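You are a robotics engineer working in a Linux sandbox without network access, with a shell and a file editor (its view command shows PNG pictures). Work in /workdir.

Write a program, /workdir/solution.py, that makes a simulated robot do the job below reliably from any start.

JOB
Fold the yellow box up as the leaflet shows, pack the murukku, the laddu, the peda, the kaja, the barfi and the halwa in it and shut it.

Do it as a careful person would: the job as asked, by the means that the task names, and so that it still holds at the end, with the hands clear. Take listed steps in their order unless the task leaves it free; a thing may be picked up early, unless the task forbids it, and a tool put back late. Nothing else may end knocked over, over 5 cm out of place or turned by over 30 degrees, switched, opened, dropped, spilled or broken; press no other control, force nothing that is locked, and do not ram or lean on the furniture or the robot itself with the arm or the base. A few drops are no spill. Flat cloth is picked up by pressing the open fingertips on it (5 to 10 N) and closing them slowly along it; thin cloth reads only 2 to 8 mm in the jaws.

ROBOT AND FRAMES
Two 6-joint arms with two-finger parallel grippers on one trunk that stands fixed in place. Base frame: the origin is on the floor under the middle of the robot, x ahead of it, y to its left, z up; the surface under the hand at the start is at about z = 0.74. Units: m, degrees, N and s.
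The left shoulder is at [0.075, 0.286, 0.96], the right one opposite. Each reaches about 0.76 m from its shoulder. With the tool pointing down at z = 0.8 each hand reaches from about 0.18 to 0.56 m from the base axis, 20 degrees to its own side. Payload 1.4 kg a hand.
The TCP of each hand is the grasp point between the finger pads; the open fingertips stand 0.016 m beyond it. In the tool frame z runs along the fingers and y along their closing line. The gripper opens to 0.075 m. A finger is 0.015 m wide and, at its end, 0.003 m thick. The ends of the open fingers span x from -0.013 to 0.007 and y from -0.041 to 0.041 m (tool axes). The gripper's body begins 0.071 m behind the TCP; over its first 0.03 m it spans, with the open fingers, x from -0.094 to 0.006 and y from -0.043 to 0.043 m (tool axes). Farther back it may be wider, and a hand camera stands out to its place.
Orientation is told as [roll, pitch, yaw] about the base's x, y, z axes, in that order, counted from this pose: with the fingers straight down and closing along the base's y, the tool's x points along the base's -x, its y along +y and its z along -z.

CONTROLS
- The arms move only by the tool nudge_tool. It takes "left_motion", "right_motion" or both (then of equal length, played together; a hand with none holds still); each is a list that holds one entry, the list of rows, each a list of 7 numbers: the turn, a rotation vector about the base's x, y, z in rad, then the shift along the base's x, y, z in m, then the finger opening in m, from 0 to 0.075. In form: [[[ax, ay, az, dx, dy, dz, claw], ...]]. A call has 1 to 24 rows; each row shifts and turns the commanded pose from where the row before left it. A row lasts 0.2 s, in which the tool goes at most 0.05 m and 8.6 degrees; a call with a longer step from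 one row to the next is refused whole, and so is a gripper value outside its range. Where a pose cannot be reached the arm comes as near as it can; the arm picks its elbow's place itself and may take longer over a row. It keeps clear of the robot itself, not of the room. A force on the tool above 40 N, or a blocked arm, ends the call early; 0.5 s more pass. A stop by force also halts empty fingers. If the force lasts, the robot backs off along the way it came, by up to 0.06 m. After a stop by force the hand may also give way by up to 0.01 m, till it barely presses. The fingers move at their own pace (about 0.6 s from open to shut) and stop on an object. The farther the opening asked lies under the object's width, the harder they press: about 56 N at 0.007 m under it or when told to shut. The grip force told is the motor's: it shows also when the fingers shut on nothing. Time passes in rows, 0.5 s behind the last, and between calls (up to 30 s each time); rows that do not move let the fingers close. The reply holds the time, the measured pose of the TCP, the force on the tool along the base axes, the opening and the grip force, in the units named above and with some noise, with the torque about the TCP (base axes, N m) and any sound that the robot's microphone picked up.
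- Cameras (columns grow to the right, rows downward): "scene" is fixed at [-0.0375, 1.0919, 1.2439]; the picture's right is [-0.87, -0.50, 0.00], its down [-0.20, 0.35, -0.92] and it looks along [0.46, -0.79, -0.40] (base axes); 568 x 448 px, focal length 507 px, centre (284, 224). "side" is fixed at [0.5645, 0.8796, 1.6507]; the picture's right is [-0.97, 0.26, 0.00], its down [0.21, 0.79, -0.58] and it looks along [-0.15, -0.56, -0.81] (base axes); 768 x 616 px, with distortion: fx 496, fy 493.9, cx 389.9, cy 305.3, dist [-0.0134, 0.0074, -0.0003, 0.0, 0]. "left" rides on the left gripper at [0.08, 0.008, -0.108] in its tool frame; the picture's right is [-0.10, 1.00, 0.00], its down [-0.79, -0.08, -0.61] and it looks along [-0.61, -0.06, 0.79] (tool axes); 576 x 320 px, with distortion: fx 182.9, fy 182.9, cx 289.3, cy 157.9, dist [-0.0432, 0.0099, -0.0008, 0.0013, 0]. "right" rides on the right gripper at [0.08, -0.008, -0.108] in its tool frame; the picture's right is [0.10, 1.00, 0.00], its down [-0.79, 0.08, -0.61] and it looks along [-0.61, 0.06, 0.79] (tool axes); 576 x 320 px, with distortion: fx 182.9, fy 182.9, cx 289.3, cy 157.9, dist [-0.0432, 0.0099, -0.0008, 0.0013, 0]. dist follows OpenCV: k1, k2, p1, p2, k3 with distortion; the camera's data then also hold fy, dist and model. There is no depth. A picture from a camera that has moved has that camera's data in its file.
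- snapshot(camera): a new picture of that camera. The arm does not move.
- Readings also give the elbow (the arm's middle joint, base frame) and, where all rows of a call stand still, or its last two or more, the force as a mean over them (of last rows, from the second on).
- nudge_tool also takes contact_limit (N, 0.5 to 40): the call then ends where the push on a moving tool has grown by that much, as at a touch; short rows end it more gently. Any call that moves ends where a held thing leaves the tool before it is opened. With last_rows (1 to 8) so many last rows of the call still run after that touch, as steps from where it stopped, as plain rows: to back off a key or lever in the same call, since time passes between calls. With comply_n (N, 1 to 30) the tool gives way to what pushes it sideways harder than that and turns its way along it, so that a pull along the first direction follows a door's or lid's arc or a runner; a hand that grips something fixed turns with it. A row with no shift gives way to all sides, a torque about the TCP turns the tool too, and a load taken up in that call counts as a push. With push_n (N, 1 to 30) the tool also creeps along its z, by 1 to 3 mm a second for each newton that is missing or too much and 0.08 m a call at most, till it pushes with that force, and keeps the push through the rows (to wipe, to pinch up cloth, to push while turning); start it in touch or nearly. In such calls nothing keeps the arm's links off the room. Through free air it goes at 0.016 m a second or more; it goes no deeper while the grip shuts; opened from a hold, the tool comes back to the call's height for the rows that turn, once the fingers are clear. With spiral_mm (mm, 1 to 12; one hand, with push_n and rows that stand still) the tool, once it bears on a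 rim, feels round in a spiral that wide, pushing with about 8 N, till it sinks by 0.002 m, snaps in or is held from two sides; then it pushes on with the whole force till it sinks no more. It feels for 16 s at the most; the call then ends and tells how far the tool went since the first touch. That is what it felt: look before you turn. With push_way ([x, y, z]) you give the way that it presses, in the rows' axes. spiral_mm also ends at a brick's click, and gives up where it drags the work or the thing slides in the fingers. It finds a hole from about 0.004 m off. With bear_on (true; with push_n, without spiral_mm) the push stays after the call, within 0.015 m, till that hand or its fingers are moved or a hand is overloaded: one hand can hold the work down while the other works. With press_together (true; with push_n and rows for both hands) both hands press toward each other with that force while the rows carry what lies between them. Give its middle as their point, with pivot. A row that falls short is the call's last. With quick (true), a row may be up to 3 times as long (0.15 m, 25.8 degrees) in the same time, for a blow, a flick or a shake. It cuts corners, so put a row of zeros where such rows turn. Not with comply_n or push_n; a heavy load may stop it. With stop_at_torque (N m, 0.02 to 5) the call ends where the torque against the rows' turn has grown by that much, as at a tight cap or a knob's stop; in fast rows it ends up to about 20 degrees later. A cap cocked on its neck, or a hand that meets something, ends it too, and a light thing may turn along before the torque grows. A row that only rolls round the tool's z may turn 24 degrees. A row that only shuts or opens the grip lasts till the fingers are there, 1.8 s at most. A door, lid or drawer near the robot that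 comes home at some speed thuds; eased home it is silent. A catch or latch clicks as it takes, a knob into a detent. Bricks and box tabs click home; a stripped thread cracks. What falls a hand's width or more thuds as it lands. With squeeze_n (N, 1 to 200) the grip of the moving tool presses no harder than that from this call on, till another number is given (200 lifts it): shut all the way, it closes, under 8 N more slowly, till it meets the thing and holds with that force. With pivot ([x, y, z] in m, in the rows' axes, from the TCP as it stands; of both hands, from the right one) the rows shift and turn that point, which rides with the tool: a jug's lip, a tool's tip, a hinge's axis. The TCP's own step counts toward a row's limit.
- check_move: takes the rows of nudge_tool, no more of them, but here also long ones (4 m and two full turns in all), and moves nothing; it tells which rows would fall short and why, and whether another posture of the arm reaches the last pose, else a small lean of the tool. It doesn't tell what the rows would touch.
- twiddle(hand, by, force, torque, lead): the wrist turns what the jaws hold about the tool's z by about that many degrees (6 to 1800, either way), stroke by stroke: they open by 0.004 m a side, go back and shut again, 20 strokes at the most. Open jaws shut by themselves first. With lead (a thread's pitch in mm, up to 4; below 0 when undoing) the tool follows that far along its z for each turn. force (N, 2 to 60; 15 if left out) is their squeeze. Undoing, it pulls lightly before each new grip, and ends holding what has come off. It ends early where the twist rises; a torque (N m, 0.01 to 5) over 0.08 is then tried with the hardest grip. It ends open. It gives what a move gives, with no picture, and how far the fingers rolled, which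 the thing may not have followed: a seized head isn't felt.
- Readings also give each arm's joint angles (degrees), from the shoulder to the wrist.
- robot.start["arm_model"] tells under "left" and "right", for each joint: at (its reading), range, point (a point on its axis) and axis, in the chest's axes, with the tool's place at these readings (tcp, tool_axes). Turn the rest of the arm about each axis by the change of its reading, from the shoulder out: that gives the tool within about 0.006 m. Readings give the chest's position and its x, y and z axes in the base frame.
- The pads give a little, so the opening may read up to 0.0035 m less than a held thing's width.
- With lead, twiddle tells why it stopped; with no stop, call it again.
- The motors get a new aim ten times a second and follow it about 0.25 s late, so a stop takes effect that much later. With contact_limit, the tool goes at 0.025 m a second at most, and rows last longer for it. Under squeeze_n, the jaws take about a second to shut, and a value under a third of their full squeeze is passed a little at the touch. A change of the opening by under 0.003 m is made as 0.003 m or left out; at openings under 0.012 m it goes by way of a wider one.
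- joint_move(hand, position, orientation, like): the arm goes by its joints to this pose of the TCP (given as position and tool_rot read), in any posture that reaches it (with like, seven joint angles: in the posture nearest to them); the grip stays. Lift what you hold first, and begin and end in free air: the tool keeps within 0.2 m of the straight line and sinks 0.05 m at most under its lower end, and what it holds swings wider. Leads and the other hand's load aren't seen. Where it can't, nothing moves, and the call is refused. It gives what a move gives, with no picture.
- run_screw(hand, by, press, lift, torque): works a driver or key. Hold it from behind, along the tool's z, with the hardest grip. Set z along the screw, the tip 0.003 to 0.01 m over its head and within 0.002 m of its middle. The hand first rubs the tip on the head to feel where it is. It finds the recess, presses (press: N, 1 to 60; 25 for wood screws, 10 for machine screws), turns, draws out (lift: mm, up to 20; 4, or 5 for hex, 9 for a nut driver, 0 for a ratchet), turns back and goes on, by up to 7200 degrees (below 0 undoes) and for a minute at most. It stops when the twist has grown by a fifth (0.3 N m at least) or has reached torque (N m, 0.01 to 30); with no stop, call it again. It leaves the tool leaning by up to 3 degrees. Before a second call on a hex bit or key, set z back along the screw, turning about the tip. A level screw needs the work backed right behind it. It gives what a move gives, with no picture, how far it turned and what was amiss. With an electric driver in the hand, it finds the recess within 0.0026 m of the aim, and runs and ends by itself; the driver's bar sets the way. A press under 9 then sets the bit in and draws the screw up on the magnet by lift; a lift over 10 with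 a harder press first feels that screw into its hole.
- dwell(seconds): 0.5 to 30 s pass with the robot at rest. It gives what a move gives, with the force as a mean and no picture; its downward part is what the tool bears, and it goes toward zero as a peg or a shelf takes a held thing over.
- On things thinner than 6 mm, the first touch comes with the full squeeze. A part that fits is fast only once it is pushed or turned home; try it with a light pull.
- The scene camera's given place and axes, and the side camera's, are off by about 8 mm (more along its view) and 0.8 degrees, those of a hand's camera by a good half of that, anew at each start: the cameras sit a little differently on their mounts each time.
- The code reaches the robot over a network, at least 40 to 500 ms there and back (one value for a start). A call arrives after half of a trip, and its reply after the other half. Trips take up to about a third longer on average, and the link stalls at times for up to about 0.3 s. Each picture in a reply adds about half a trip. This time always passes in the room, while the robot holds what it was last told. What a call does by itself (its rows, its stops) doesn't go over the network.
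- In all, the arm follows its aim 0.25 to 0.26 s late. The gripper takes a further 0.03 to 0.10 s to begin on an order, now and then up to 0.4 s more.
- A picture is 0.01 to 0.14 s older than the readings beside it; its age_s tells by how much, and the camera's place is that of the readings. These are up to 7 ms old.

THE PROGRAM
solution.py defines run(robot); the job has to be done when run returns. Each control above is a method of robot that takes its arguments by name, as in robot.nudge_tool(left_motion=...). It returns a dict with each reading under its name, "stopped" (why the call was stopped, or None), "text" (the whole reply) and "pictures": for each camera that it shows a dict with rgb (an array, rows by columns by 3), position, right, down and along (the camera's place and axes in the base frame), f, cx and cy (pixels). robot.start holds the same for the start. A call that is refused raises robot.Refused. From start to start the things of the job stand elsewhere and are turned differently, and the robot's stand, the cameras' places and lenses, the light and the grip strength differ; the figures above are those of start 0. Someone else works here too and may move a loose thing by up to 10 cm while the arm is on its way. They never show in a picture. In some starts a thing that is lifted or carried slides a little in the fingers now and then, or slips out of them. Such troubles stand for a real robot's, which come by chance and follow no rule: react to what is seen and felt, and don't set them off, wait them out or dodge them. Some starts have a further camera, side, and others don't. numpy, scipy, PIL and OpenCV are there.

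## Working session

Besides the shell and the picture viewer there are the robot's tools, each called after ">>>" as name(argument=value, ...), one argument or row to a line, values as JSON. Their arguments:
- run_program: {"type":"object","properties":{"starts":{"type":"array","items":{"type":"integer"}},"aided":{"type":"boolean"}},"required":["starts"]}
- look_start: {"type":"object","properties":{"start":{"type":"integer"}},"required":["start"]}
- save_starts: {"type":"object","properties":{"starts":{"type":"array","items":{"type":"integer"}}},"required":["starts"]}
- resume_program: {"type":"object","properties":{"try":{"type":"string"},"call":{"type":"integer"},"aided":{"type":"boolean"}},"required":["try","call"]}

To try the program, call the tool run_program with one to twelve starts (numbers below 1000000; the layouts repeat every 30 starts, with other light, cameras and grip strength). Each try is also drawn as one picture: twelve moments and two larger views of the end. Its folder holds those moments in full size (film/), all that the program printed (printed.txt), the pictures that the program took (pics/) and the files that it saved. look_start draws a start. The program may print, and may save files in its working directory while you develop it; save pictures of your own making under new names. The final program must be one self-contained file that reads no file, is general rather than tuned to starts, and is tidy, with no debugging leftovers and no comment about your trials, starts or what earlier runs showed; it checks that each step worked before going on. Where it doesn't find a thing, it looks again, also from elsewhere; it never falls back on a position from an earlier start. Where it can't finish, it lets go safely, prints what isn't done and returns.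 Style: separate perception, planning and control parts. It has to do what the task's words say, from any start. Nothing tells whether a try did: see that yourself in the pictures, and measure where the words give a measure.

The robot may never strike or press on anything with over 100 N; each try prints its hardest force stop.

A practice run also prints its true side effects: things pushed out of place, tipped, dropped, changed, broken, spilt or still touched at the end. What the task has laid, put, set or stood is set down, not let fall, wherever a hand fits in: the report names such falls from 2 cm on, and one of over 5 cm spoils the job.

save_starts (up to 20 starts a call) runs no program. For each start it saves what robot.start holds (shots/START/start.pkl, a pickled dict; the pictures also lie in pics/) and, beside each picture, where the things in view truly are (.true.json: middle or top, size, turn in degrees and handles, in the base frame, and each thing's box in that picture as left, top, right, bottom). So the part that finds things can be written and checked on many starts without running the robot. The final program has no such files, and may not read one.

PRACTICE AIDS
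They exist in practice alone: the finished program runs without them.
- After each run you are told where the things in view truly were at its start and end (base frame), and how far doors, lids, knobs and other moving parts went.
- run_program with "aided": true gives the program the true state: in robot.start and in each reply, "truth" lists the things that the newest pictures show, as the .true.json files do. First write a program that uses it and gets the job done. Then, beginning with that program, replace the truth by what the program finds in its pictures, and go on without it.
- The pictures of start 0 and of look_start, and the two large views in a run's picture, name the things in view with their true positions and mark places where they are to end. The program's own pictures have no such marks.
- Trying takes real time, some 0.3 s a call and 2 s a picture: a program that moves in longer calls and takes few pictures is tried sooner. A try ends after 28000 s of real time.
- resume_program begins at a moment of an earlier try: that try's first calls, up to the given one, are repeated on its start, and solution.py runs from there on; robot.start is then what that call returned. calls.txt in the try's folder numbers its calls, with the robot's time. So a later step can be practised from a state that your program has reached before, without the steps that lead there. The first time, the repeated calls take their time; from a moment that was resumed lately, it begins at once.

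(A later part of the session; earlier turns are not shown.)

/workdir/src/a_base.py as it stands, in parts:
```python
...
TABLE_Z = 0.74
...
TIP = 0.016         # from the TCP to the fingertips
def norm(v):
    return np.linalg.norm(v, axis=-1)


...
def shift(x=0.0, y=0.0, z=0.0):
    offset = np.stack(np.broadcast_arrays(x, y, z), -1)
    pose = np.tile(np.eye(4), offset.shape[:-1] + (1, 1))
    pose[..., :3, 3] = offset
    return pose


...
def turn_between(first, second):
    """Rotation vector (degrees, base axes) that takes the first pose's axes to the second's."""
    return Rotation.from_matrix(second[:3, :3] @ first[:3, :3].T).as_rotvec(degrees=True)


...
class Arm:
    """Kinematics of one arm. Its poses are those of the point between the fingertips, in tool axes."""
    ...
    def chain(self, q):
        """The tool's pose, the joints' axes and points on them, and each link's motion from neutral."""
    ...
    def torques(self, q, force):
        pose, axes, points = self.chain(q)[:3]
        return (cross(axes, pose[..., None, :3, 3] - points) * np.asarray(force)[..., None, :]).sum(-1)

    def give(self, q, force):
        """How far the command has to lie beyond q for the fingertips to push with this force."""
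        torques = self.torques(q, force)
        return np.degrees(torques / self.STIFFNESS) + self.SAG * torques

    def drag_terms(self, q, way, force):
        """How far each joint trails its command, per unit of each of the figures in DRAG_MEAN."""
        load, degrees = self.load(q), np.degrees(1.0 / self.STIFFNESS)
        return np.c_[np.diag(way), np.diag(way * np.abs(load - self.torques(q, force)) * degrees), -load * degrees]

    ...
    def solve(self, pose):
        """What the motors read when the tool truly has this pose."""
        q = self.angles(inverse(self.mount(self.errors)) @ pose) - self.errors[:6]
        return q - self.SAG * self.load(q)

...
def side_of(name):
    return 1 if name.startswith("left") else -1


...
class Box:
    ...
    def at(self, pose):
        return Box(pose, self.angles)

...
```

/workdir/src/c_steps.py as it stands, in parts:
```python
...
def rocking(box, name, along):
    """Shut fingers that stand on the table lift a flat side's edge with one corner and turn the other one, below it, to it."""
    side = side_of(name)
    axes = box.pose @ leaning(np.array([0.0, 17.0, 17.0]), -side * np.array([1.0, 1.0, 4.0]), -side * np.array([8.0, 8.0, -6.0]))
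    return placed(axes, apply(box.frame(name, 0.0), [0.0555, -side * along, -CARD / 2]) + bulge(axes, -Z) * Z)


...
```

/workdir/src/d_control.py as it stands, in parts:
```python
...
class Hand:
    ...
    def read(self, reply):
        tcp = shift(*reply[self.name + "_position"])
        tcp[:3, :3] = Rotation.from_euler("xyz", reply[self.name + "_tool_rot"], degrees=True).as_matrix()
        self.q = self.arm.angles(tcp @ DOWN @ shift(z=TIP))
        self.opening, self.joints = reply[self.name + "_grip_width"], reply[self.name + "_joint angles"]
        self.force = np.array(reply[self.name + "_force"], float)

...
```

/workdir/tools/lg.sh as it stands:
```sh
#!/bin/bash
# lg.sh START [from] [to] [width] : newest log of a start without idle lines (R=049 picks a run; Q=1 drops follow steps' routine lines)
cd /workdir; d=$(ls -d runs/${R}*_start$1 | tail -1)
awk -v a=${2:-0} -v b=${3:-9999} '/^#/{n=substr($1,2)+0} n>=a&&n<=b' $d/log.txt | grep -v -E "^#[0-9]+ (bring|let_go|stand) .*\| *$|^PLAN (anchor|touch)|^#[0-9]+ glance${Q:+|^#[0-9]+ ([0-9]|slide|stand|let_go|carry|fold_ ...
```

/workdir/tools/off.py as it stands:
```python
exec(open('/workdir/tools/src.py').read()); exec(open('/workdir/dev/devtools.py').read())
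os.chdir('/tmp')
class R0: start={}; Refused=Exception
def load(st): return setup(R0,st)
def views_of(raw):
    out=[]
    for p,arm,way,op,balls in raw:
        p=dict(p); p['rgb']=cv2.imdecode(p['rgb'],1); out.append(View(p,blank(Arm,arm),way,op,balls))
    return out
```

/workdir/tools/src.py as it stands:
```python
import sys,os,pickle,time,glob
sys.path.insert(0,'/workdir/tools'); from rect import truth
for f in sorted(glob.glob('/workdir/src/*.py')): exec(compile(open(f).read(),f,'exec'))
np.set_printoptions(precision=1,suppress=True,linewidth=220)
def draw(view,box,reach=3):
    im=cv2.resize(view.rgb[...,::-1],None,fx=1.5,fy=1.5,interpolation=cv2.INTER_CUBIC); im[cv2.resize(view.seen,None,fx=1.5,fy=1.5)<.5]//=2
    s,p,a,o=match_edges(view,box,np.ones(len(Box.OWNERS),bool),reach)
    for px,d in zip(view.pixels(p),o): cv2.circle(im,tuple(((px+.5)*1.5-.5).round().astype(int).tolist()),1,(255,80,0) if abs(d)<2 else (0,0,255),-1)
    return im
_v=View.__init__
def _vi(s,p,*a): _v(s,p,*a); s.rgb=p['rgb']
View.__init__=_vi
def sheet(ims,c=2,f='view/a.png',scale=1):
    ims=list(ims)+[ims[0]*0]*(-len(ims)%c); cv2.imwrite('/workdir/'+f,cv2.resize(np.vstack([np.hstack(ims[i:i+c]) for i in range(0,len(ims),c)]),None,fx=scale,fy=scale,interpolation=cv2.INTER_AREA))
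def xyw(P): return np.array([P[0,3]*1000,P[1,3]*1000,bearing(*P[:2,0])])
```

```bash
cd /workdir; cat src/c_plan.py
```

```text
# ======================================================================== planning

DICE = np.random.default_rng(0)


class Failure(Exception):
    """A step did not work."""


class Block:
    """An obstacle: the space between two corners in some frame."""

    def __init__(self, pose, low, high):
        self.half = (np.array(high) - low) / 2
        self.into = inverse(pose @ shift(*(low + self.half)))

    def grown(self, by):
        return Block(inverse(self.into), -self.half - by, self.half + by)

    def gaps(self, balls):
        beyond = np.abs(apply(self.into, balls[..., :3])) - self.half
        return norm(np.maximum(beyond, 0.0)) + np.minimum(beyond.max(-1), 0.0) - balls[..., 3]


def panel_block(box, name):
    return Block(box.frame(name), [*Box.OUTLINE[name].min(0), -CARD / 2], [*Box.OUTLINE[name].max(0), CARD / 2])


def panel_blocks(box, without=()):
    return [panel_block(box, name) for name in Box.PANELS if name not in without and box.corners(name)[..., 2].max() > TABLE_Z + 0.01]


STAND = Block(np.eye(4), [-0.4, -0.6, 0.84], [0.16, 0.6, 0.89])
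# Balls (x, y, z, radius) that cover one finger and the rest of a hand, from the point between the fingertips.
FINGER = np.array([(0, 2, -3, 3), (-4, 3, -14, 6), (-2, 5, -30, 6), (-3, 8, -50, 8), (-22, 8, -50, 8), (-6, 10, -72, 11), (-33, 10, -72, 11),
                   (-11, 4, -22, 6), (-18, 5, -30, 6), (-25, 5, -37, 6), (-32, 6, -43, 6), (-40, 6, -50, 7), (-49, 6, -58, 7),
                   (-60, 8, -68, 9), (-73, 6, -73, 7), (-84, 4, -76, 6)]) / 1000
PALM = np.array([(x, y, -97, 14) for x in (-76, -44, -10) for y in (-29, 0, 29)]
                + [(-44, 0, z, 31) for z in (-125, -155, -185, -215)]
                + [(-82, 0, -118, 16), (10, 0, -132, 9), (35, 0, -132, 9), (60, 0, -132, 9), (88, 0, -134, 20)]) / 1000


def gripper_balls(opening):
    finger = FINGER + np.multiply.outer(opening, [[0.0, 0.5, 0.0, 0.0]])
    return np.concatenate([finger, finger * [1, -1, 1, 1], np.broadcast_to(PALM, finger.shape[:-2] + PALM.shape)], -2)


def arm_balls(arm, q, opening, mount=np.eye(4)):
    """Balls that cover a hand and its arm."""
    pose, _, points, links = arm.chain(q)
    gripper = gripper_balls(np.broadcast_to(opening, q.shape[:-1]))
    parts = np.linspace(0.0, 1.0, 6)[:, None]
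    centres = [apply(pose, gripper[..., :3]), apply(links[..., 3, :, :], arm.points[4] + [[0, 0, 0.026], [-0.04, 0, 0.026]]),
               points[..., 3:4, :] * (1 - parts) + points[..., 2:3, :] * parts,
               points[..., 2:3, :] * (1 - parts) + points[..., 1:2, :] * parts]
    centres = apply(mount, np.concatenate(centres, -2))
    radii = np.r_[FINGER[:, 3], FINGER[:, 3], PALM[:, 3], 0.037, 0.03, [0.04] * 6, [0.044] * 6]
    return np.concatenate([centres, np.broadcast_to(radii[:, None], centres.shape[:-1] + (1,))], -1)


def ball_gaps(balls, others):
    """Distance from each ball to the nearest of the others."""
    others = others.reshape(-1, 4)
    nearest = (cdist(balls.reshape(-1, 4)[:, :3], others[:, :3]) - others[:, 3]).min(1)
    return nearest.reshape(balls.shape[:-1]) - balls[..., 3]


class Postures:
    """A batch of postures of one arm, both as it truly stands and as the robot takes it to be commanded."""

    def __init__(self, arm, q, opening=0.0, force=np.zeros(3)):
        command = q + arm.give(q, force)
        self.true = arm_balls(arm, q + arm.errors[:6], opening, arm.mount(arm.errors))
        self.told = arm_balls(arm, command, opening)
        self.room = np.minimum(np.minimum(arm.room(q), arm.room(command)), np.minimum(q[..., 2] - 24.0, q[..., 1] + 60.0))

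    def slack(self, blocks):
        """Free space in m round each posture. A degree to a joint's limit counts as a millimetre."""
        hand = self.told[..., :-12, :]
        own = norm(hand[..., None, :3] - self.told[..., None, -5:, :3]) - hand[..., 3:] - 0.036
        gaps = [(self.room[..., None] - 3.0) / 1000, own.min(-1), STAND.gaps(hand) - 0.012,
                STAND.gaps(self.true[..., :-12, :]), np.where(self.true[..., 3] > 0.0065, self.true[..., 2] - self.true[..., 3] - TABLE_Z, 1.0)]
        return functools.reduce(np.minimum, [gap.min(-1) for gap in gaps + [block.gaps(self.true) for block in blocks]])

    def slack_to(self, other):
        return np.minimum(ball_gaps(self.true, other.true), ball_gaps(self.told, other.told) - 0.005).min(-1)

    def __getitem__(self, which):
        part = copy.copy(self)
        part.true, part.told, part.room = self.true[which], self.told[which], self.room[which]
        return part


def leaning(ahead=0.0, left=0.0, yaw=0.0):
    """Tool axes with the fingers pointing down, and ahead and to the left by these angles."""
    return turn(X, left) @ turn(-Y, ahead) @ turn(Z, yaw) @ DOWN


def tilted(pose, angle):
    """The box's pose when it is tilted back over the foot of its front wall."""
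    return pose @ shift(-0.088) @ turn(-Y, angle) @ shift(0.088)


def merit(slack, enough=0.015):
    return np.where(slack > 0.0, np.sqrt(np.clip(slack / enough, 0.0, 1.0)), -np.inf)


def finger_corners(height):
    """The corners of the shut fingers at some height above the point between their tips."""
    x, y = grid((-1.0, 1.0), (-1.0, 1.0))
    height = np.asarray(height)[..., None] + 0.0 * x
    return np.stack([0.006 * x - 0.65 * height * (x < 0.0), y * (0.004 + 0.2 * height), -height], -1)


def bulge(axes, way, height=0.0):
    """How far the shut fingers stand out that way from the point between their tips, at some height above it."""
    return ((np.asarray(way)[..., None, :] @ axes[..., :3, :3]) * finger_corners(height)).sum(-1).max(-1)[..., None]


class Options:
    """Ways in which a hand could do one thing: paths of poses, rated by the free space round them."""

    def __init__(self, hand, paths, costs, blocks, opening=0.0, force=np.zeros(3), keep=150):
        count = paths.shape[1]
        some = np.arange(count) if count < 20 else np.linspace(0, count - 1, 9).round().astype(int)
        q = hand.arm.solve(paths[:, some])
        reached = np.flatnonzero(hand.arm.room(q).min(1) > 3.0)
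        postures = Postures(hand.arm, q[reached], np.broadcast_to(opening, count)[some], np.broadcast_to(force, (count, 3))[some])
        scores = merit(postures.slack(blocks).min(1)) - costs[reached] - hand.variety * DICE.random(len(reached))
        order = np.argsort(-scores)[:min(keep, np.isfinite(scores).sum())]
        self.hand, self.numbers, self.scores, self.postures = hand, reached[order], scores[order], postures[order]
        self.paths = paths[self.numbers]
        if os.environ.get('OPT'): print(hand.name, 'paths', len(paths), np.isfinite(costs).sum(), 'reached', len(reached), np.isfinite(costs[reached]).sum(), 'free', len(order), (postures.slack(blocks)[postures.slack(blocks).min(1).argmax()] * 1000).round() if len(reached) else q[hand.arm.room(q).min(1).argmax()][[0, -1]], file=sys.stdout)  # DEV


def best_one(choices, task):
    """The path that rates best among these options, under its hand."""
    best = max(choices, key=lambda options: options.scores.max(initial=-np.inf))
    if not len(best.scores):
        raise Failure("no hand has room to " + task)
    note(task, best.hand.name[0], best.numbers[0], round(best.scores[0], 2))  # DEV
    return {best.hand: best.paths[0]}


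def best_pair(choices, task):
    """Of pairs of options for the two hands, the two paths that go best together, each under its hand."""
    best, top = None, -np.inf
    for first, second in choices:
        for k, score in enumerate(first.scores[:25] if len(second.scores) else ()):
            if score + second.scores[0] + 1.0 <= top:
                break
            crossed = np.maximum(first.hand.side * (second.paths[:, 0, 1, 3] - first.paths[k, 0, 1, 3]), 0.0)
            totals = score + second.scores + merit(second.postures.slack_to(first.postures[k]).min(1), 0.025) - 10.0 * crossed
            if totals.max() > top:
                best, top = ((first, k), (second, totals.argmax())), totals.max()
    if best is None:
        raise Failure("the hands have no room to " + task)
    note(task, *[f'{o.hand.name[0]}{o.numbers[k]}:{o.scores[k]:.2f}' for o, k in best], f'gap {best[0][0].postures[best[0][1]].slack_to(best[1][0].postures[best[1][1]]).min() * 1000:.0f}')  # DEV
    return {options.hand: options.paths[k] for options, k in best}


def press_poses(pose, spots):
    """Poses of shut fingers that stand on these spots of the flat card, and how awkward each is."""
    ahead, left, yaw = grid((0, 15, 30, 42), (-40, -27, -14, 0, 14, 27, 40), (-100, -65, -30, 0, 30, 65, 100))
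    axes = (pose @ leaning(ahead, left, yaw))[:, None]
    points = apply(pose, np.c_[spots, np.full(len(spots), CARD)])
    poses = placed(axes, points + bulge(axes, -Z) * Z).reshape(-1, 4, 4)
    return poses, 0.8 * (1.0 + poses[:, 2, 2]) + np.repeat(np.abs(yaw), len(spots)) / 2000


def pinch_poses(spots, ways):
    """In a panel's frame, poses of jaws round it: their tips at one of the spots and pointing one of the ways."""
    spot, way, flip = grid(range(len(spots)), ways, (0, 180))
    r, t = np.array(spots)[spot.astype(int)].T
    return shift(r, t) @ turn(Z, way) @ turn(Y, 90.0) @ turn(Z, 90.0 + flip)


def route(arm, start, goal, opening, blocks, other, margin):
    """Joint angles of a free way from start to goal, or None."""
    def raised(q, heights):
        return arm.solve(shift(z=heights) @ arm.pose(q))

    def slack(q):
        postures = Postures(arm, q, opening)
        return np.minimum(postures.slack(blocks), postures.slack_to(other))

    if Postures(arm, goal, opening).slack_to(other) < margin:
        return None
    heights = grid((0.0, 0.04, 0.09, 0.15), (0.0, 0.04, 0.09, 0.15))
    corners = np.stack([raised(start, heights[0]), raised(goal, heights[1])], 1)
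    detours = np.tile(corners, (8, 1, 1)) + DICE.normal(0.0, 15.0, (8 * len(corners), 1, 6))
    parts = np.linspace(0.0, 1.0, 10)[:, None]
    for vias in (corners, detours):
        ways = np.concatenate([np.broadcast_to(start, vias[:, :1].shape), vias, np.broadcast_to(goal, vias[:, :1].shape)], 1)
        q = (ways[:, :-1, None] * (1 - parts) + ways[:, 1:, None] * parts).reshape(len(ways), -1, 6)
        ends = [slack(end) - 0.003 + 0.0007 * norm(q - end) for end in (start, goal)]
        spare = (slack(q) - np.minimum(0.012, np.minimum(*ends))).min(1)
        score = np.where(spare > margin / 3 - 0.006, 10000 * np.minimum(spare, 0.002) - norm(np.diff(ways, axis=1)).sum(1), -np.inf)
        if np.isfinite(score.max()):
            return ways[score.argmax(), 1:]
    return None


def plan_moves(hands, goals, blocks):
    """Stages of free ways that take hands to their goals: together, one after the other, or with one making way first."""
    def swept(hand, way):
        corners = np.vstack([hand.aim, way])
        return Postures(hand.arm, np.linspace(corners[:-1], corners[1:], 6).reshape(-1, 6), WIDE)

    moves = list(goals.items())
    orders = [moves, moves[::-1]]
    orders += [[(hand, hand.parked())] + order for order in orders for hand in hands if hand is not order[0][0] and not hand.holding()]
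    for margin, order in itertools.product((0.015, 0.0), orders):
        at, stages = {hand: hand.aim for hand in hands}, []
        for hand, pose in order:
            other = hands[hand is hands[0]]
            way = route(hand.arm, at[hand], hand.arm.solve(pose), max(hand.grip, hand.opening), blocks,
                        Postures(other.arm, at[other], other.opening), margin)
            if way is None:
                break
            at[hand] = way[-1]
            stages.append((hand, way))
        else:
            together = len(stages) == 2 and swept(*stages[0]).slack_to(swept(*stages[1])).min() > 0.015
            return [dict(stages)] if together else [dict([stage]) for stage in stages]
    raise Failure("no free way for the hands")


note = lambda *a: None  # DEV
```

```bash
cd /workdir; cat > /tmp/lag.py <<'E'
exec(open('/workdir/tools/off.py').read())
job=load('066_start10/state43.pkl')
if isinstance(job,tuple): job=job[0]
h=job.rig.hands[1]
for y in (0.03,0.1,0.15,0.2,0.235,0.253):
  for x in (0.33,0.365):
    box=job.box.at(shift(x,y,TABLE_Z))
    out=[]
    for hand,name in ((job.rig.hands[1],'right side'),(job.rig.hands[0],'left side')):
        side=side_of(name)
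        pose=rocking(box,name,-0.015)[2]
        q=hand.arm.solve(pose)
        for F in ([0,-side*13,-2.5],[0,-side*12.7,2.3]):
            F=np.array(F)
            c=q+hand.arm.give(q,F)
            c=c+hand.arm.drag_terms(q,np.sign(c-q),F)@hand.arm.drag
            q2=q+Arm.SAG*hand.arm.torques(q,F)
            a=hand.arm.chain(q2)[0]@shift(z=-TIP); b=hand.arm.chain(c)[0]@shift(z=-TIP)
            out.append(f'{norm((a-b)[:3,3])*1000:.0f}mm {norm(turn_between(a,b)):.1f}deg')
    print(x,y,out)
E
python3 /tmp/lag.py
```

```text
0.33 0.03 ['96mm 19.7deg', '111mm 21.9deg', '80mm 17.4deg', '90mm 19.0deg']
0.365 0.03 ['95mm 19.1deg', '110mm 21.4deg', '80mm 17.1deg', '91mm 18.7deg']
0.33 0.1 ['111mm 21.5deg', '128mm 24.1deg', '60mm 15.0deg', '70mm 16.3deg']
0.365 0.1 ['108mm 20.9deg', '126mm 23.5deg', '63mm 15.1deg', '74mm 16.4deg']
0.33 0.15 ['118mm 22.4deg', '137mm 25.3deg', '63mm 15.8deg', '60mm 15.2deg']
0.365 0.15 ['116mm 21.8deg', '136mm 24.7deg', '67mm 15.9deg', '64mm 15.1deg']
0.33 0.2 ['123mm 23.0deg', '144mm 26.1deg', '71mm 17.2deg', '67mm 16.5deg']
0.365 0.2 ['121mm 22.5deg', '143mm 25.6deg', '73mm 17.0deg', '69mm 16.3deg']
0.33 0.235 ['126mm 23.3deg', '149mm 26.6deg', '79mm 18.3deg', '73mm 17.4deg']
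0.365 0.235 ['124mm 22.8deg', '148mm 26.1deg', '79mm 18.0deg', '74mm 17.1deg']
0.33 0.253 ['127mm 23.4deg', '150mm 26.8deg', '82mm 18.9deg', '76mm 17.9deg']
0.365 0.253 ['125mm 22.9deg', '150mm 26.3deg', '82mm 18.5deg', '76mm 17.5deg']
```

```bash
cd /workdir; for s in 6 11 15; do echo == $s; R=066 tools/lg.sh $s 40 100 120 | grep -E "t[0-9]|raise_side r|raise_side l.* r |bent|LOOK" | sed -E 's/ e [-0-9,]+ F/ F/g' | head -42; done
```

```text
== 6
#46 LOOK 263/271 366,185,-4 e -1,0,1 
#52 raise_side l -15,25,6 F 0,10,18 r -15,-152,1 F 2,-13,-1
#53 raise_side r -15,-152,2 F 2,-9,1 | rs=3
#54 raise_side r -15,-152,3 F 1,-9,2 | rs=4
#55 raise_side r -15,-152,3 F 1,-8,1
#56 12/32 t5.0 r -15,-151,10 F 1,-10,-3 | rs=18
#57 29/32 t4.4 r -15,-146,25 F 2,-9,-3 | rs=24
#58 32/32 t5.1 r -15,-145,27 F 1,-8,-3 | rs=26
#59 32/32 t5.8 r -15,-145,27 F -1,-10,0 | 368,184,-4 rs=36
#60 raise_side l -15,25,6 F 0,-4,11 r -15,-168,29 F 1,1,-1 | rs=14
#61 raise_side l -15,25,6 F 0,10,17 r -15,-151,1 F 1,-14,2 | 369,184,-4
#62 12/51 t5.0 r -15,-148,12 F 1,-9,0 | rs=33
#63 31/51 t4.2 r -15,-139,26 F -2,-7,0 | rs=54
#64 51/51 t3.0 r -15,-125,37 F -2,-6,-1 | rs=55
#65 51/51 t3.9 r -15,-125,37 F 0,-7,2 | 368,184,-4 rs=60
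#66 51/51 t4.6 r -15,-125,37 F 0,-5,0 | rs=70
#67 raise_side l -15,25,6 F 0,-3,12 r -15,-167,38 F 2,2,-1 | rs=34
#68 raise_side l -15,25,6 F 0,7,18 r -15,-146,13 F -1,-10,5
#69 16/94 t5.0 r -15,-137,24 F -2,-7,2 | rs=50
#70 37/94 t4.4 r -15,-122,35 F -2,-7,0 | rs=73
#71 60/94 t3.6 r -15,-102,39 F -2,-6,-0 | rs=88
#72 80/94 t3.8 r -15,-89,37 F -1,-7,2 | rs=99
#73 94/94 t4.5 r -15,-81,33 F -3,-7,3 | rs=109
#74 94/94 t5.5 r -15,-81,33 F -2,-7,2 | rs=124
#75 raise_side l -15,25,6 F 1,-3,11 r -15,-162,38 F 2,2,0 | rs=62
#76 raise_side l -15,25,6 F -1,2,18 r -15,-122,41 F 1,-3,4
#77 16/82 t5.0 r -15,-108,45 F -2,-5,2 | rs=84
#78 38/82 t4.6 r -15,-91,44 F -1,-5,1 | rs=107
#79 61/82 t4.3 r -15,-75,37 F -2,-6,2 | rs=127
#80 81/82 t4.2 r -15,-65,26 F -1,-6,6 | rbe=-3 rfe=-3 rs=136
#81 82/82 t5.1 r -15,-65,25 F -2,-6,6 | rbe=-6 rfe=-6 rs=138
#82 82/82 t6.0 r -15,-65,25 F 0,-3,8 | rbe=-10 rfe=-11 rs=140
#83 82/82 t6.8 r -15,-65,25 F -2,-6,8 | rbe=-13 rfe=-13 rs=141
#84 82/82 t7.0 r -15,-65,25 F 0,-4,7 | rbe=-14 rfe=-14
#85 82/82 t7.0 r -15,-65,25 F 0,-4,8 | rs=142
PLAN bent 160 for 156
#94 raise_side l -15,25,6 F 0,0,10 r -15,-138,45 F 2,3,-0 | rbe=-35 rfe=-35 rs=91
#99 LOOK 328/341 366,186,-4 e 0,1,1 rs=90(-1) rfe=-36(-1) rbe=-32(+2)
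== 11
#45 LOOK 256/264 357,137,5 e -1,0,0 
#51 raise_side l -15,25,5 F 0,10,17 r -15,-152,0 F 1,-14,0
#52 raise_side r -15,-152,1 F 3,-10,2 | rs=4
#53 raise_side r -15,-152,2 F 2,-10,2
#54 raise_side r -15,-152,2 F 1,-9,1 | 361,136,5
#55 12/32 t5.0 r -15,-151,9 F 1,-12,-3 | 360,136,5 rs=16
#56 28/32 t4.5 r -15,-147,23 F 1,-10,-4 | rs=24
#57 32/32 t5.0 r -15,-145,26 F 1,-8,-2 | rs=31
#58 raise_side l -15,25,5 F 1,0,11 r -15,-168,26 F 1,2,-1 | rs=11
#59 raise_side l -15,25,5 F -1,9,16 r -15,-151,0 F -2,-15,2
#60 12/51 t5.0 r -15,-148,10 F 0,-11,0 | rs=25
#61 26/51 t4.8 r -15,-142,21 F 2,-8,-2 | rs=37
#62 38/51 t4.8 r -15,-135,29 F -1,-8,-0 | rs=46
#63 49/51 t4.9 r -15,-127,35 F -2,-8,0 | rs=62
#64 raise_side l -15,25,5 F 0,-3,12 r -15,-167,36 F 3,2,-1 | rs=29
#65 raise_side l -15,25,5 F -1,6,15 r -15,-146,11 F -2,-12,6
#66 16/94 t5.0 r -15,-137,23 F 0,-5,0 | rs=42
#67 30/94 t5.2 r -15,-127,30 F -2,-7,2 | rs=66
#68 52/94 t4.5 r -15,-109,37 F -2,-6,1 | rs=88
#69 81/94 t3.7 r -15,-88,36 F -2,-5,3 | rs=99
#70 94/94 t4.4 r -15,-81,32 F -2,-7,4 | rs=101
#71 94/94 t6.0 r -15,-81,32 F -3,-8,2 | rs=114
#72 94/94 t6.7 r -15,-81,32 F -1,-6,1 | rs=122
#73 raise_side l -15,25,5 F 0,-1,13 r -15,-162,37 F 2,1,-1 | rs=64
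#74 raise_side l -15,25,5 F 1,2,17 r -15,-123,39 F -1,-3,2 | rs=65
#75 16/84 t5.0 r -15,-109,43 F -1,-3,2 | rs=82
#76 36/84 t4.8 r -15,-93,43 F -2,-5,0 | rs=103
#77 59/84 t4.4 r -15,-77,37 F -2,-5,2 | rs=124
#78 80/84 t4.2 r -15,-66,26 F -2,-6,5 | rbe=-1 rfe=-1 rs=135
#79 84/84 t5.1 r -15,-64,24 F -3,-5,6 | rbe=-4 rfe=-4 rs=136
#80 84/84 t6.2 r -15,-64,24 F -1,-4,7 | rbe=-7 rfe=-7 rs=138
#81 84/84 t7.0 r -15,-64,24 F -1,-3,7 | rbe=-8 rfe=-8 rs=139
#82 84/84 t7.0 r -15,-64,24 F 0,-4,8 | rbe=-9 rfe=-9
PLAN bent 159 for 156
#93 raise_side l -15,25,5 F -1,2,12 r -15,-139,43 F 3,1,-1 | rbe=-35 rfe=-35 rs=91
#98 LOOK 326/350 358,138,5 e 0,1,0 rs=90(-1) rfe=-35(-1) rbe=-34(+0)
== 15
#46 LOOK 276/286 372,44,4 e -2,1,0 
#52 raise_side l -25,25,5 F -1,8,13 r -50,-152,0 F -1,-13,0 | 374,39,4
#53 raise_side r -50,-152,2 F 2,-10,1 | 374,39,3 rs=4
#54 raise_side r -50,-152,2 F 1,-9,0 | 374,40,3
#55 raise_side r -50,-152,2 F 1,-9,0
#56 12/32 t5.0 r -50,-151,10 F 0,-10,-3 | 373,47,1 rs=16
#57 32/32 t4.1 r -50,-145,27 F 1,1,-2 | 373,49,-1 rs=1
#58 raise_side l -25,25,5 F 1,-4,11 r -50,-168,46 F 2,1,-1
#59 raise_side l -25,25,5 F -1,7,12 r -50,-152,1 F 0,-11,0 | 374,50,-1
#60 12/40 t5.0 r -50,-136,11 F 1,0,-1 | 374,49,-1 rs=2
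#61 raise_side l -25,25,5 F 0,-5,10 r -50,-154,37 F 3,1,-1
#66 LOOK 292/303 373,55,-1 e -1,0,0 rs=3(+0) rfe=0(+0) rbe=-0(-0)
#72 raise_side l -15,25,5 F -1,8,15 r -15,-152,0 F 0,-16,0
#73 raise_side r -15,-152,2 F 2,-11,1 | 375,51,-2 rs=7
#74 raise_side r -15,-152,2 F 2,-9,2 | 375,51,-1
#75 raise_side r -15,-152,2 F 1,-10,2
#76 12/33 t5.0 r -15,-151,10 F 1,-13,-2 | rs=22
#77 29/33 t4.4 r -15,-146,25 F 0,-9,-3 | rs=33
#78 raise_side l -15,25,5 F -1,-2,13 r -15,-168,25 F 1,2,-0 | rs=12
#79 raise_side l -15,25,5 F -2,8,16 r -15,-151,1 F -1,-14,3 | 375,51,-2
#80 12/51 t5.0 r -15,-148,11 F 1,-10,-1 | rs=28
#81 28/51 t4.5 r -15,-141,23 F 0,-7,-2 | rs=38
#82 40/51 t4.5 r -15,-134,31 F 1,-4,-2 | rs=51
#83 51/51 t4.3 r -15,-125,37 F -1,-5,-1 | rs=61
#84 raise_side l -15,25,5 F -2,-3,12 r -15,-167,37 F 2,2,0 | rs=28
#85 raise_side l -15,25,5 F -1,6,17 r -15,-146,12 F -2,-12,4
#86 16/95 t5.0 r -15,-137,23 F 0,-5,-1 | rs=42
#87 32/95 t5.0 r -15,-126,32 F 1,-6,1 | rs=60
#88 49/95 t4.9 r -15,-111,37 F -2,-6,0 | rs=81
#89 74/95 t4.3 r -15,-93,37 F 0,-5,3 | rs=98
#90 95/95 t4.2 r -15,-81,32 F -2,-6,2 | rs=102
#91 95/95 t5.5 r -15,-81,32 F -1,-7,2 | rs=107
#92 95/95 t6.5 r -15,-81,32 F -1,-6,2 | rs=116
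#93 95/95 t7.0 r -15,-81,32 F -1,-5,2 | rs=125
#94 raise_side l -15,25,5 F -1,-1,12 r -15,-162,38 F 1,2,-1 | rs=67
#95 raise_side l -15,25,5 F 0,0,17 r -15,-121,40 F -1,-3,3
#96 16/82 t5.0 r -15,-107,44 F -1,-4,0 | rs=84
#97 38/82 t4.6 r -15,-90,43 F -1,-5,0 | rs=104
#98 60/82 t4.4 r -15,-76,36 F -1,-5,2 | rs=125
#99 80/82 t4.3 r -15,-65,26 F -2,-5,6 | rbe=-2 rfe=-2 rs=135
#100 82/82 t5.0 r -15,-64,24 F -3,-5,7 | rbe=-5 rfe=-5 rs=137
```

```bash
cd /workdir; R=066 tools/lg.sh 6 99 420 250 | grep -v -E "^#[0-9]+ (slide|stand)" | sed -E 's/ e [-0-9,]+ F/ F/g' | head -90
```

```text
#99 LOOK 328/341 366,186,-4 e 0,1,1 rs=90(-1) rfe=-36(-1) rbe=-32(+2)
#99 DONE raise the right side t=173 real=227 cpu=17
PLAN raise the left side l0:1.00 r237:0.93 gap 24
#106 STOP raise_side the move was stopped: row 7 (row 7: the arm would meet the robot's body; short by 0.011 m and 3.0 degrees)
#106 FAIL the move was stopped: row 7 (row 7: the arm would meet the robot's body; short by 0.011 m and 3.0 degrees)
#107 retreat l -15,162,0 F 0,0,0 r -42,-30,-1 F -1,-4,15
#108 retreat l -15,161,60 F 0,1,0
#110 STOP retreat the move was stopped: row 1 (row 1: the arm would meet the robot's body; short by 0.006 m and 0.0 degrees)
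#112 STOP retreat the move was stopped: row 1 (row 1: the arm would meet the robot's body; short by 0.026 m and 1.0 degrees)
#114 STOP retreat the move was stopped: row 1 (row 1: the arm would meet the robot's body; short by 0.024 m and 1.0 degrees)
#119 LOOK 335/349 365,186,-4 e -1,1,1 ls=0(+0) lfe=0(+0) lbe=-1
PLAN raise the left side l0:0.95 r116:0.90 gap 37
#125 raise_side l -15,152,2 F 1,4,5 r 10,-25,5 F 1,-4,9 | 367,193,-4
#126 raise_side l -15,152,4 F 1,1,0
#127 raise_side l -15,152,4 F -2,0,1
#128 raise_side l -15,152,4 F -1,0,1
#129 12/32 t5.0 l -15,151,12 F -1,-1,-2
#130 30/32 t4.3 l -15,146,27 F 0,0,-1
#131 30/32 t5.8 l -15,146,27 F 1,0,-1
#132 32/32 t6.1 l -15,145,29 F 0,0,0 | 367,194,-4
#133 32/32 t6.9 l -15,145,29 F 0,1,-1
#134 raise_side l -15,168,29 F -2,-1,0 r 10,-25,5 F 1,5,12
#135 raise_side l -15,151,2 F 1,5,6 r 10,-25,5 F 1,-4,12
#136 12/49 t5.0 l -15,149,13 F 0,1,-2
#137 14/49 t6.2 l -15,148,15 F 0,0,-1
#138 18/49 t7.1 l -15,146,18 F 0,2,-2
#139 27/49 t7.5 l -15,142,25 F 1,1,-1
#140 29/49 t8.6 l -15,141,26 F 0,1,-1
#141 35/49 t9.0 l -15,137,30 F 1,1,-1
#142 35/49 t9.0 l -15,137,30 F 1,1,-0
#143 raise_side l -15,167,30 F -1,-1,0 r 10,-25,5 F 0,4,10
#144 let_go l -15,167,70 F -1,0,0 r 10,-25,65 F -1,1,-2 | 366,194,-3
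#148 LOOK 338/348 364,196,-4 e 0,1,0 ls=0(-0) lfe=0(+0) lbe=-0(-0)
PLAN raise the left side l0:0.84 r386:0.84 gap 26
#154 raise_side l -15,152,1 F 1,6,5 r 10,-25,7 F 2,-4,9 | 363,201,-4
#155 raise_side l -15,152,3 F 1,2,1
#156 raise_side l -15,152,3 F -3,1,1
#157 raise_side l -15,152,3 F -1,0,1 | 363,202,-4
#158 12/32 t5.0 l -15,151,11 F -1,0,-2
#159 30/32 t4.3 l -15,146,26 F 0,1,-1
#160 30/32 t5.9 l -15,146,26 F -1,0,-1
#161 32/32 t6.5 l -15,145,28 F -1,0,-2 | 362,202,-4
#162 32/32 t7.2 l -15,145,28 F 0,0,-2
#163 raise_side l -15,168,28 F -2,-1,1 r 10,-25,7 F -1,3,13
#164 raise_side l -15,151,2 F 1,8,6 r 10,-25,7 F 1,-5,12 | 362,203,-4
#165 12/49 t5.0 l -15,149,12 F 0,0,-1
#166 15/49 t6.1 l -15,148,15 F 0,0,-1
#167 18/49 t7.1 l -15,146,17 F -1,0,-2
#168 26/49 t7.6 l -15,143,23 F 0,0,-1
#169 28/49 t8.7 l -15,142,25 F 1,1,-2 | 362,204,-4
#170 36/49 t9.0 l -15,137,30 F 0,1,-1
#171 36/49 t9.0 l -15,137,30 F 0,0,-1
#172 raise_side l -15,167,30 F -2,-1,2 r 10,-25,7 F -1,2,11
#173 let_go l -15,167,70 F 1,0,-2 r 10,-25,67 F 0,0,-1 | 364,203,-4
#177 LOOK 349/361 362,204,-4 e 0,0,1 ls=1(+0) lfe=-0(-0) lbe=-1(-1)
PLAN raise the left side l0:0.90 r115:0.87 gap 37
PLAN slide the box l0:0.93 r3:0.61 gap 38
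#192 LOOK 304/322 364,141,7 e 0,-1,0 
PLAN raise the left side l0:0.63 r262:0.88 gap 42
PLAN slide the box l7:0.81 r2:0.74 gap 29
#206 LOOK 277/298 367,147,5 e -1,0,1 
PLAN raise the left side l1:0.84 r115:0.78 gap 37
PLAN slide the box l6:0.75 r2:0.70 gap 31
#221 LOOK 290/337 370,151,4 e 0,0,1 
PLAN raise the left side l1:0.53 r114:0.77 gap 35
PLAN slide the box l15:0.74 r0:0.80 gap 25
#236 LOOK 336/347 353,200,2 e -1,1,0 
#236 FAIL the box does not come to lie where the hands have room
#237 retreat l 36,99,140 F 2,-1,1 r -36,-76,167 F 1,3,1
#238 retreat l 27,99,199 F 0,1,-1
#239 retreat r -48,-98,222 F -1,0,-1
#242 LOOK 339/357 353,200,2 e -1,1,0 
PLAN raise the left side l0:0.51 r262:0.84 gap 42
#248 raise_side l -15,152,1 F 1,5,4 r -15,-25,6 F 1,-4,10 | 354,201,2
#249 raise_side l -15,152,3 F 1,1,3 | 353,202,2
#250 raise_side l -15,152,3 F -1,-1,0
#251 raise_side l -15,152,3 F -2,-2,0
#252 12/32 t5.0 l -15,151,11 F -1,1,-1
#253 26/32 t4.8 l -15,147,23 F 0,0,-2
#254 26/32 t6.2 l -15,147,23 F 0,1,0 | 353,203,2
#255 32/32 t6.3 l -15,145,28 F 0,0,-2
#256 32/32 t7.6 l -15,145,28 F -1,0,-2
#257 raise_side l -15,168,28 F -1,-1,0 r -15,-25,6 F -1,1,11
#258 raise_side l -15,151,2 F 2,7,6 r -15,-25,6 F 1,-5,11
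#259 12/48 t5.0 l -15,149,12 F 1,1,-1
#260 14/48 t6.2 l -15,148,14 F 0,1,-1
#261 18/48 t7.1 l -15,147,17 F 0,0,-1 | 353,204,2
#262 26/48 t7.6 l -15,143,24 F 0,0,-2
#263 26/48 t9.0 l -15,143,24 F 1,1,-1
#264 36/48 t9.0 l -15,137,30 F 1,1,-1 | 352,204,2
```

View /workdir/runs/066_start6/film.png

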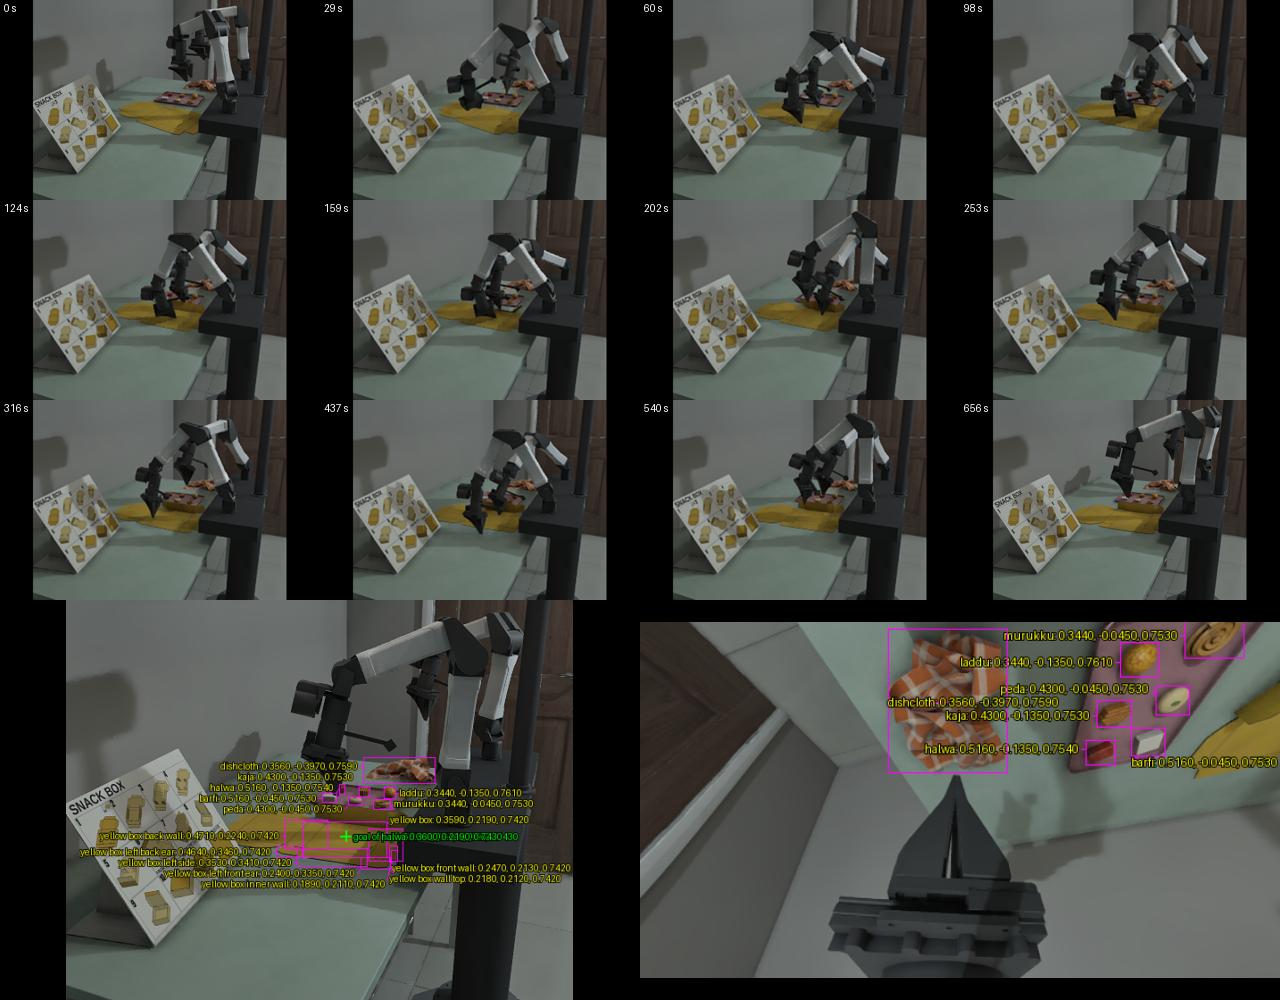

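```bash
cd /workdir; awk '/^#/{n=substr($1,2)+0} n>=99&&n<=126' runs/066_start6/log.txt | cut -c1-330; sed -n 104,124p runs/066_start6/calls.txt | tr '\n' ';'; awk '/^#/{n=substr($1,2)+0} n>=300&&n<=325' runs/066_start4/log.txt | cut -c1-250
```

```text
#99 LOOK 328/341 366,186,-4 e 0,1,1 rs=90(-1) rfe=-36(-1) rbe=-32(+2)
#99 DONE raise the right side t=173 real=227 cpu=17
PLAN raise the left side l0:1.00 r237:0.93 gap 24
#100 bring l -15,159,60 e 1,0,1 F -2,-1,0 | 
#101 bring r -40,-25,65 e 4,-1,0 F -1,-3,1 | 
#103 glance 186,179,1 true 0,1,1
#104 stand l -15,159,0 e -1,-1,1 F 0,-1,11 r -40,-25,5 e 2,-1,0 F 0,0,7 | 368,184,-4
PLAN touch l 1.7 tilt 1
PLAN touch r 0.4 tilt 20
#106 STOP raise_side the move was stopped: row 7 (row 7: the arm would meet the robot's body; short by 0.011 m and 3.0 degrees) | 
#106 FAIL the move was stopped: row 7 (row 7: the arm would meet the robot's body; short by 0.011 m and 3.0 degrees)
#107 retreat l -15,162,0 e 23,62,4 F 0,0,0 r -42,-30,-1 e 0,1,1 F -1,-4,15 | 
#108 retreat l -15,161,60 e 17,61,-3 F 0,1,0 | 
#110 STOP retreat the move was stopped: row 1 (row 1: the arm would meet the robot's body; short by 0.006 m and 0.0 degrees) | 
#112 STOP retreat the move was stopped: row 1 (row 1: the arm would meet the robot's body; short by 0.026 m and 1.0 degrees) | 
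#114 STOP retreat the move was stopped: row 1 (row 1: the arm would meet the robot's body; short by 0.024 m and 1.0 degrees) | 
PLAN anchor right t: 200.2 left_position: [0.3797, 0.3951, 0.8145] left_tool_rot: [15.7, -0.4, -12.2] left_force: [0.9
#116 bring l -45,96,139 e 15,61,1 F 2,0,1 | 
#117 bring r -37,-11,136 e 3,1,4 F -1,-5,0 | 
#119 LOOK 335/349 365,186,-4 e -1,1,1 ls=0(+0) lfe=0(+0) lbe=-1
PLAN raise the left side l0:0.95 r116:0.90 gap 37
#120 bring l -15,159,60 e 15,58,-4 F -2,0,0 | 
#121 bring r 10,-25,65 e 1,-1,-2 F 1,0,0 | 
#123 glance 150,137,1 true -1,1,1
#124 stand l -15,159,0 e 14,60,2 F 0,-1,9 r 10,-25,5 e 2,0,-1 F 0,0,10 | 
PLAN touch l 3.6 tilt 1
PLAN touch r -0.6 tilt 27
#125 raise_side l -15,152,2 e 12,25,-1 F 1,4,5 r 10,-25,5 e -1,8,-2 F 1,-4,9 | 367,193,-4
#126 raise_side l -15,152,4 e 3,11,-2 F 1,1,0 | 
104 183.8 s nudge_tool;105 186.0 s nudge_tool;106 187.6 s dwell;107 189.1 s nudge_tool;108 191.0 s nudge_tool;109 191.9 s nudge_tool;110 193.5 s dwell;111 194.4 s nudge_tool;112 196.1 s dwell;113 196.9 s nudge_tool;114 198.6 s dwell;115 200.2 s joint_move;116 202.2 s nudge_tool;117 205.8 s nudge_tool;118 205.9 s snapshot;119 206.2 s snapshot;120 209.0 s nudge_tool;121 211.3 s nudge_tool;122 211.5 s snapshot;123 211.8 s snapshot;124 215.0 s nudge_tool;#300 bring l 129,133,67 e 2,4,1 F -3,0,0 | 
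#301 bring r -60,-20,65 e 4,0,3 F 0,0,2 | 
#303 glance 238,195,1 true 0,-1,-1
#304 stand r -60,-20,5 e 2,-1,1 F 2,1,10 | 
PLAN touch r 0.3 tilt 15
#306 STOP hold_down the move was stopped: row 3 (row 3: the arm would meet the robot's body; short by 0.012 m and 2.0 degrees) | 
#306 FAIL the move was stopped: row 3 (row 3: the arm would meet the robot's body; short by 0.012 m and 2.0 degrees)
#307 retreat l 131,137,68 e 1,1,1 F -4,0,0 r -59,-22,3 e -1,0,-1 F 2,2,15 | 
#308 retreat l 130,143,127 e 2,0,1 F 0,0,-1 | 
#310 STOP retreat the move was stopped: row 1 (row 1: the arm would meet the robot's body; short by 0.012 m and 1.0 degrees) | 
#312 STOP retreat the move was stopped: row 1 (row 1: the arm would meet the robot's body; short by 0.024 m and 1.0 degrees) | 
#314 STOP retreat the move was stopped: row 2 (row 2: the arm would meet the robot's body; short by 0.009 m and 0.0 degrees) | 362,169,1
PLAN anchor right t: 619.9 left_position: [0.5068, 0.3279, 0.886] left_tool_rot: [-5.4, -4.0, -28.6] left_force: [-0.7
#316 bring l -42,100,138 e 0,-1,-3 F 2,0,1 | 361,169,1
#317 bring r -40,-6,140 e -1,0,-4 F 1,0,-1 | 
#319 LOOK 340/371 360,170,2 e 1,-1,0 ls=76(-1) lbe=2(-80)
PLAN fold the left back ear l174:-0.04 r272:0.92 gap 47
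#320 bring l 132,119,67 e 2,3,-2 F -3,0,0 | 
#321 bring r -60,-20,65 e 2,2,5 F 0,0,1 | 
#323 glance 232,186,2 true 1,-1,0
#324 stand r -60,-20,5 e 0,0,2 F 0,-1,6 | 
PLAN touch r 0.9 tilt 14
#325 hold_down r -60,-20,5 e -1,1,2 F 1,-2,13 | 
```

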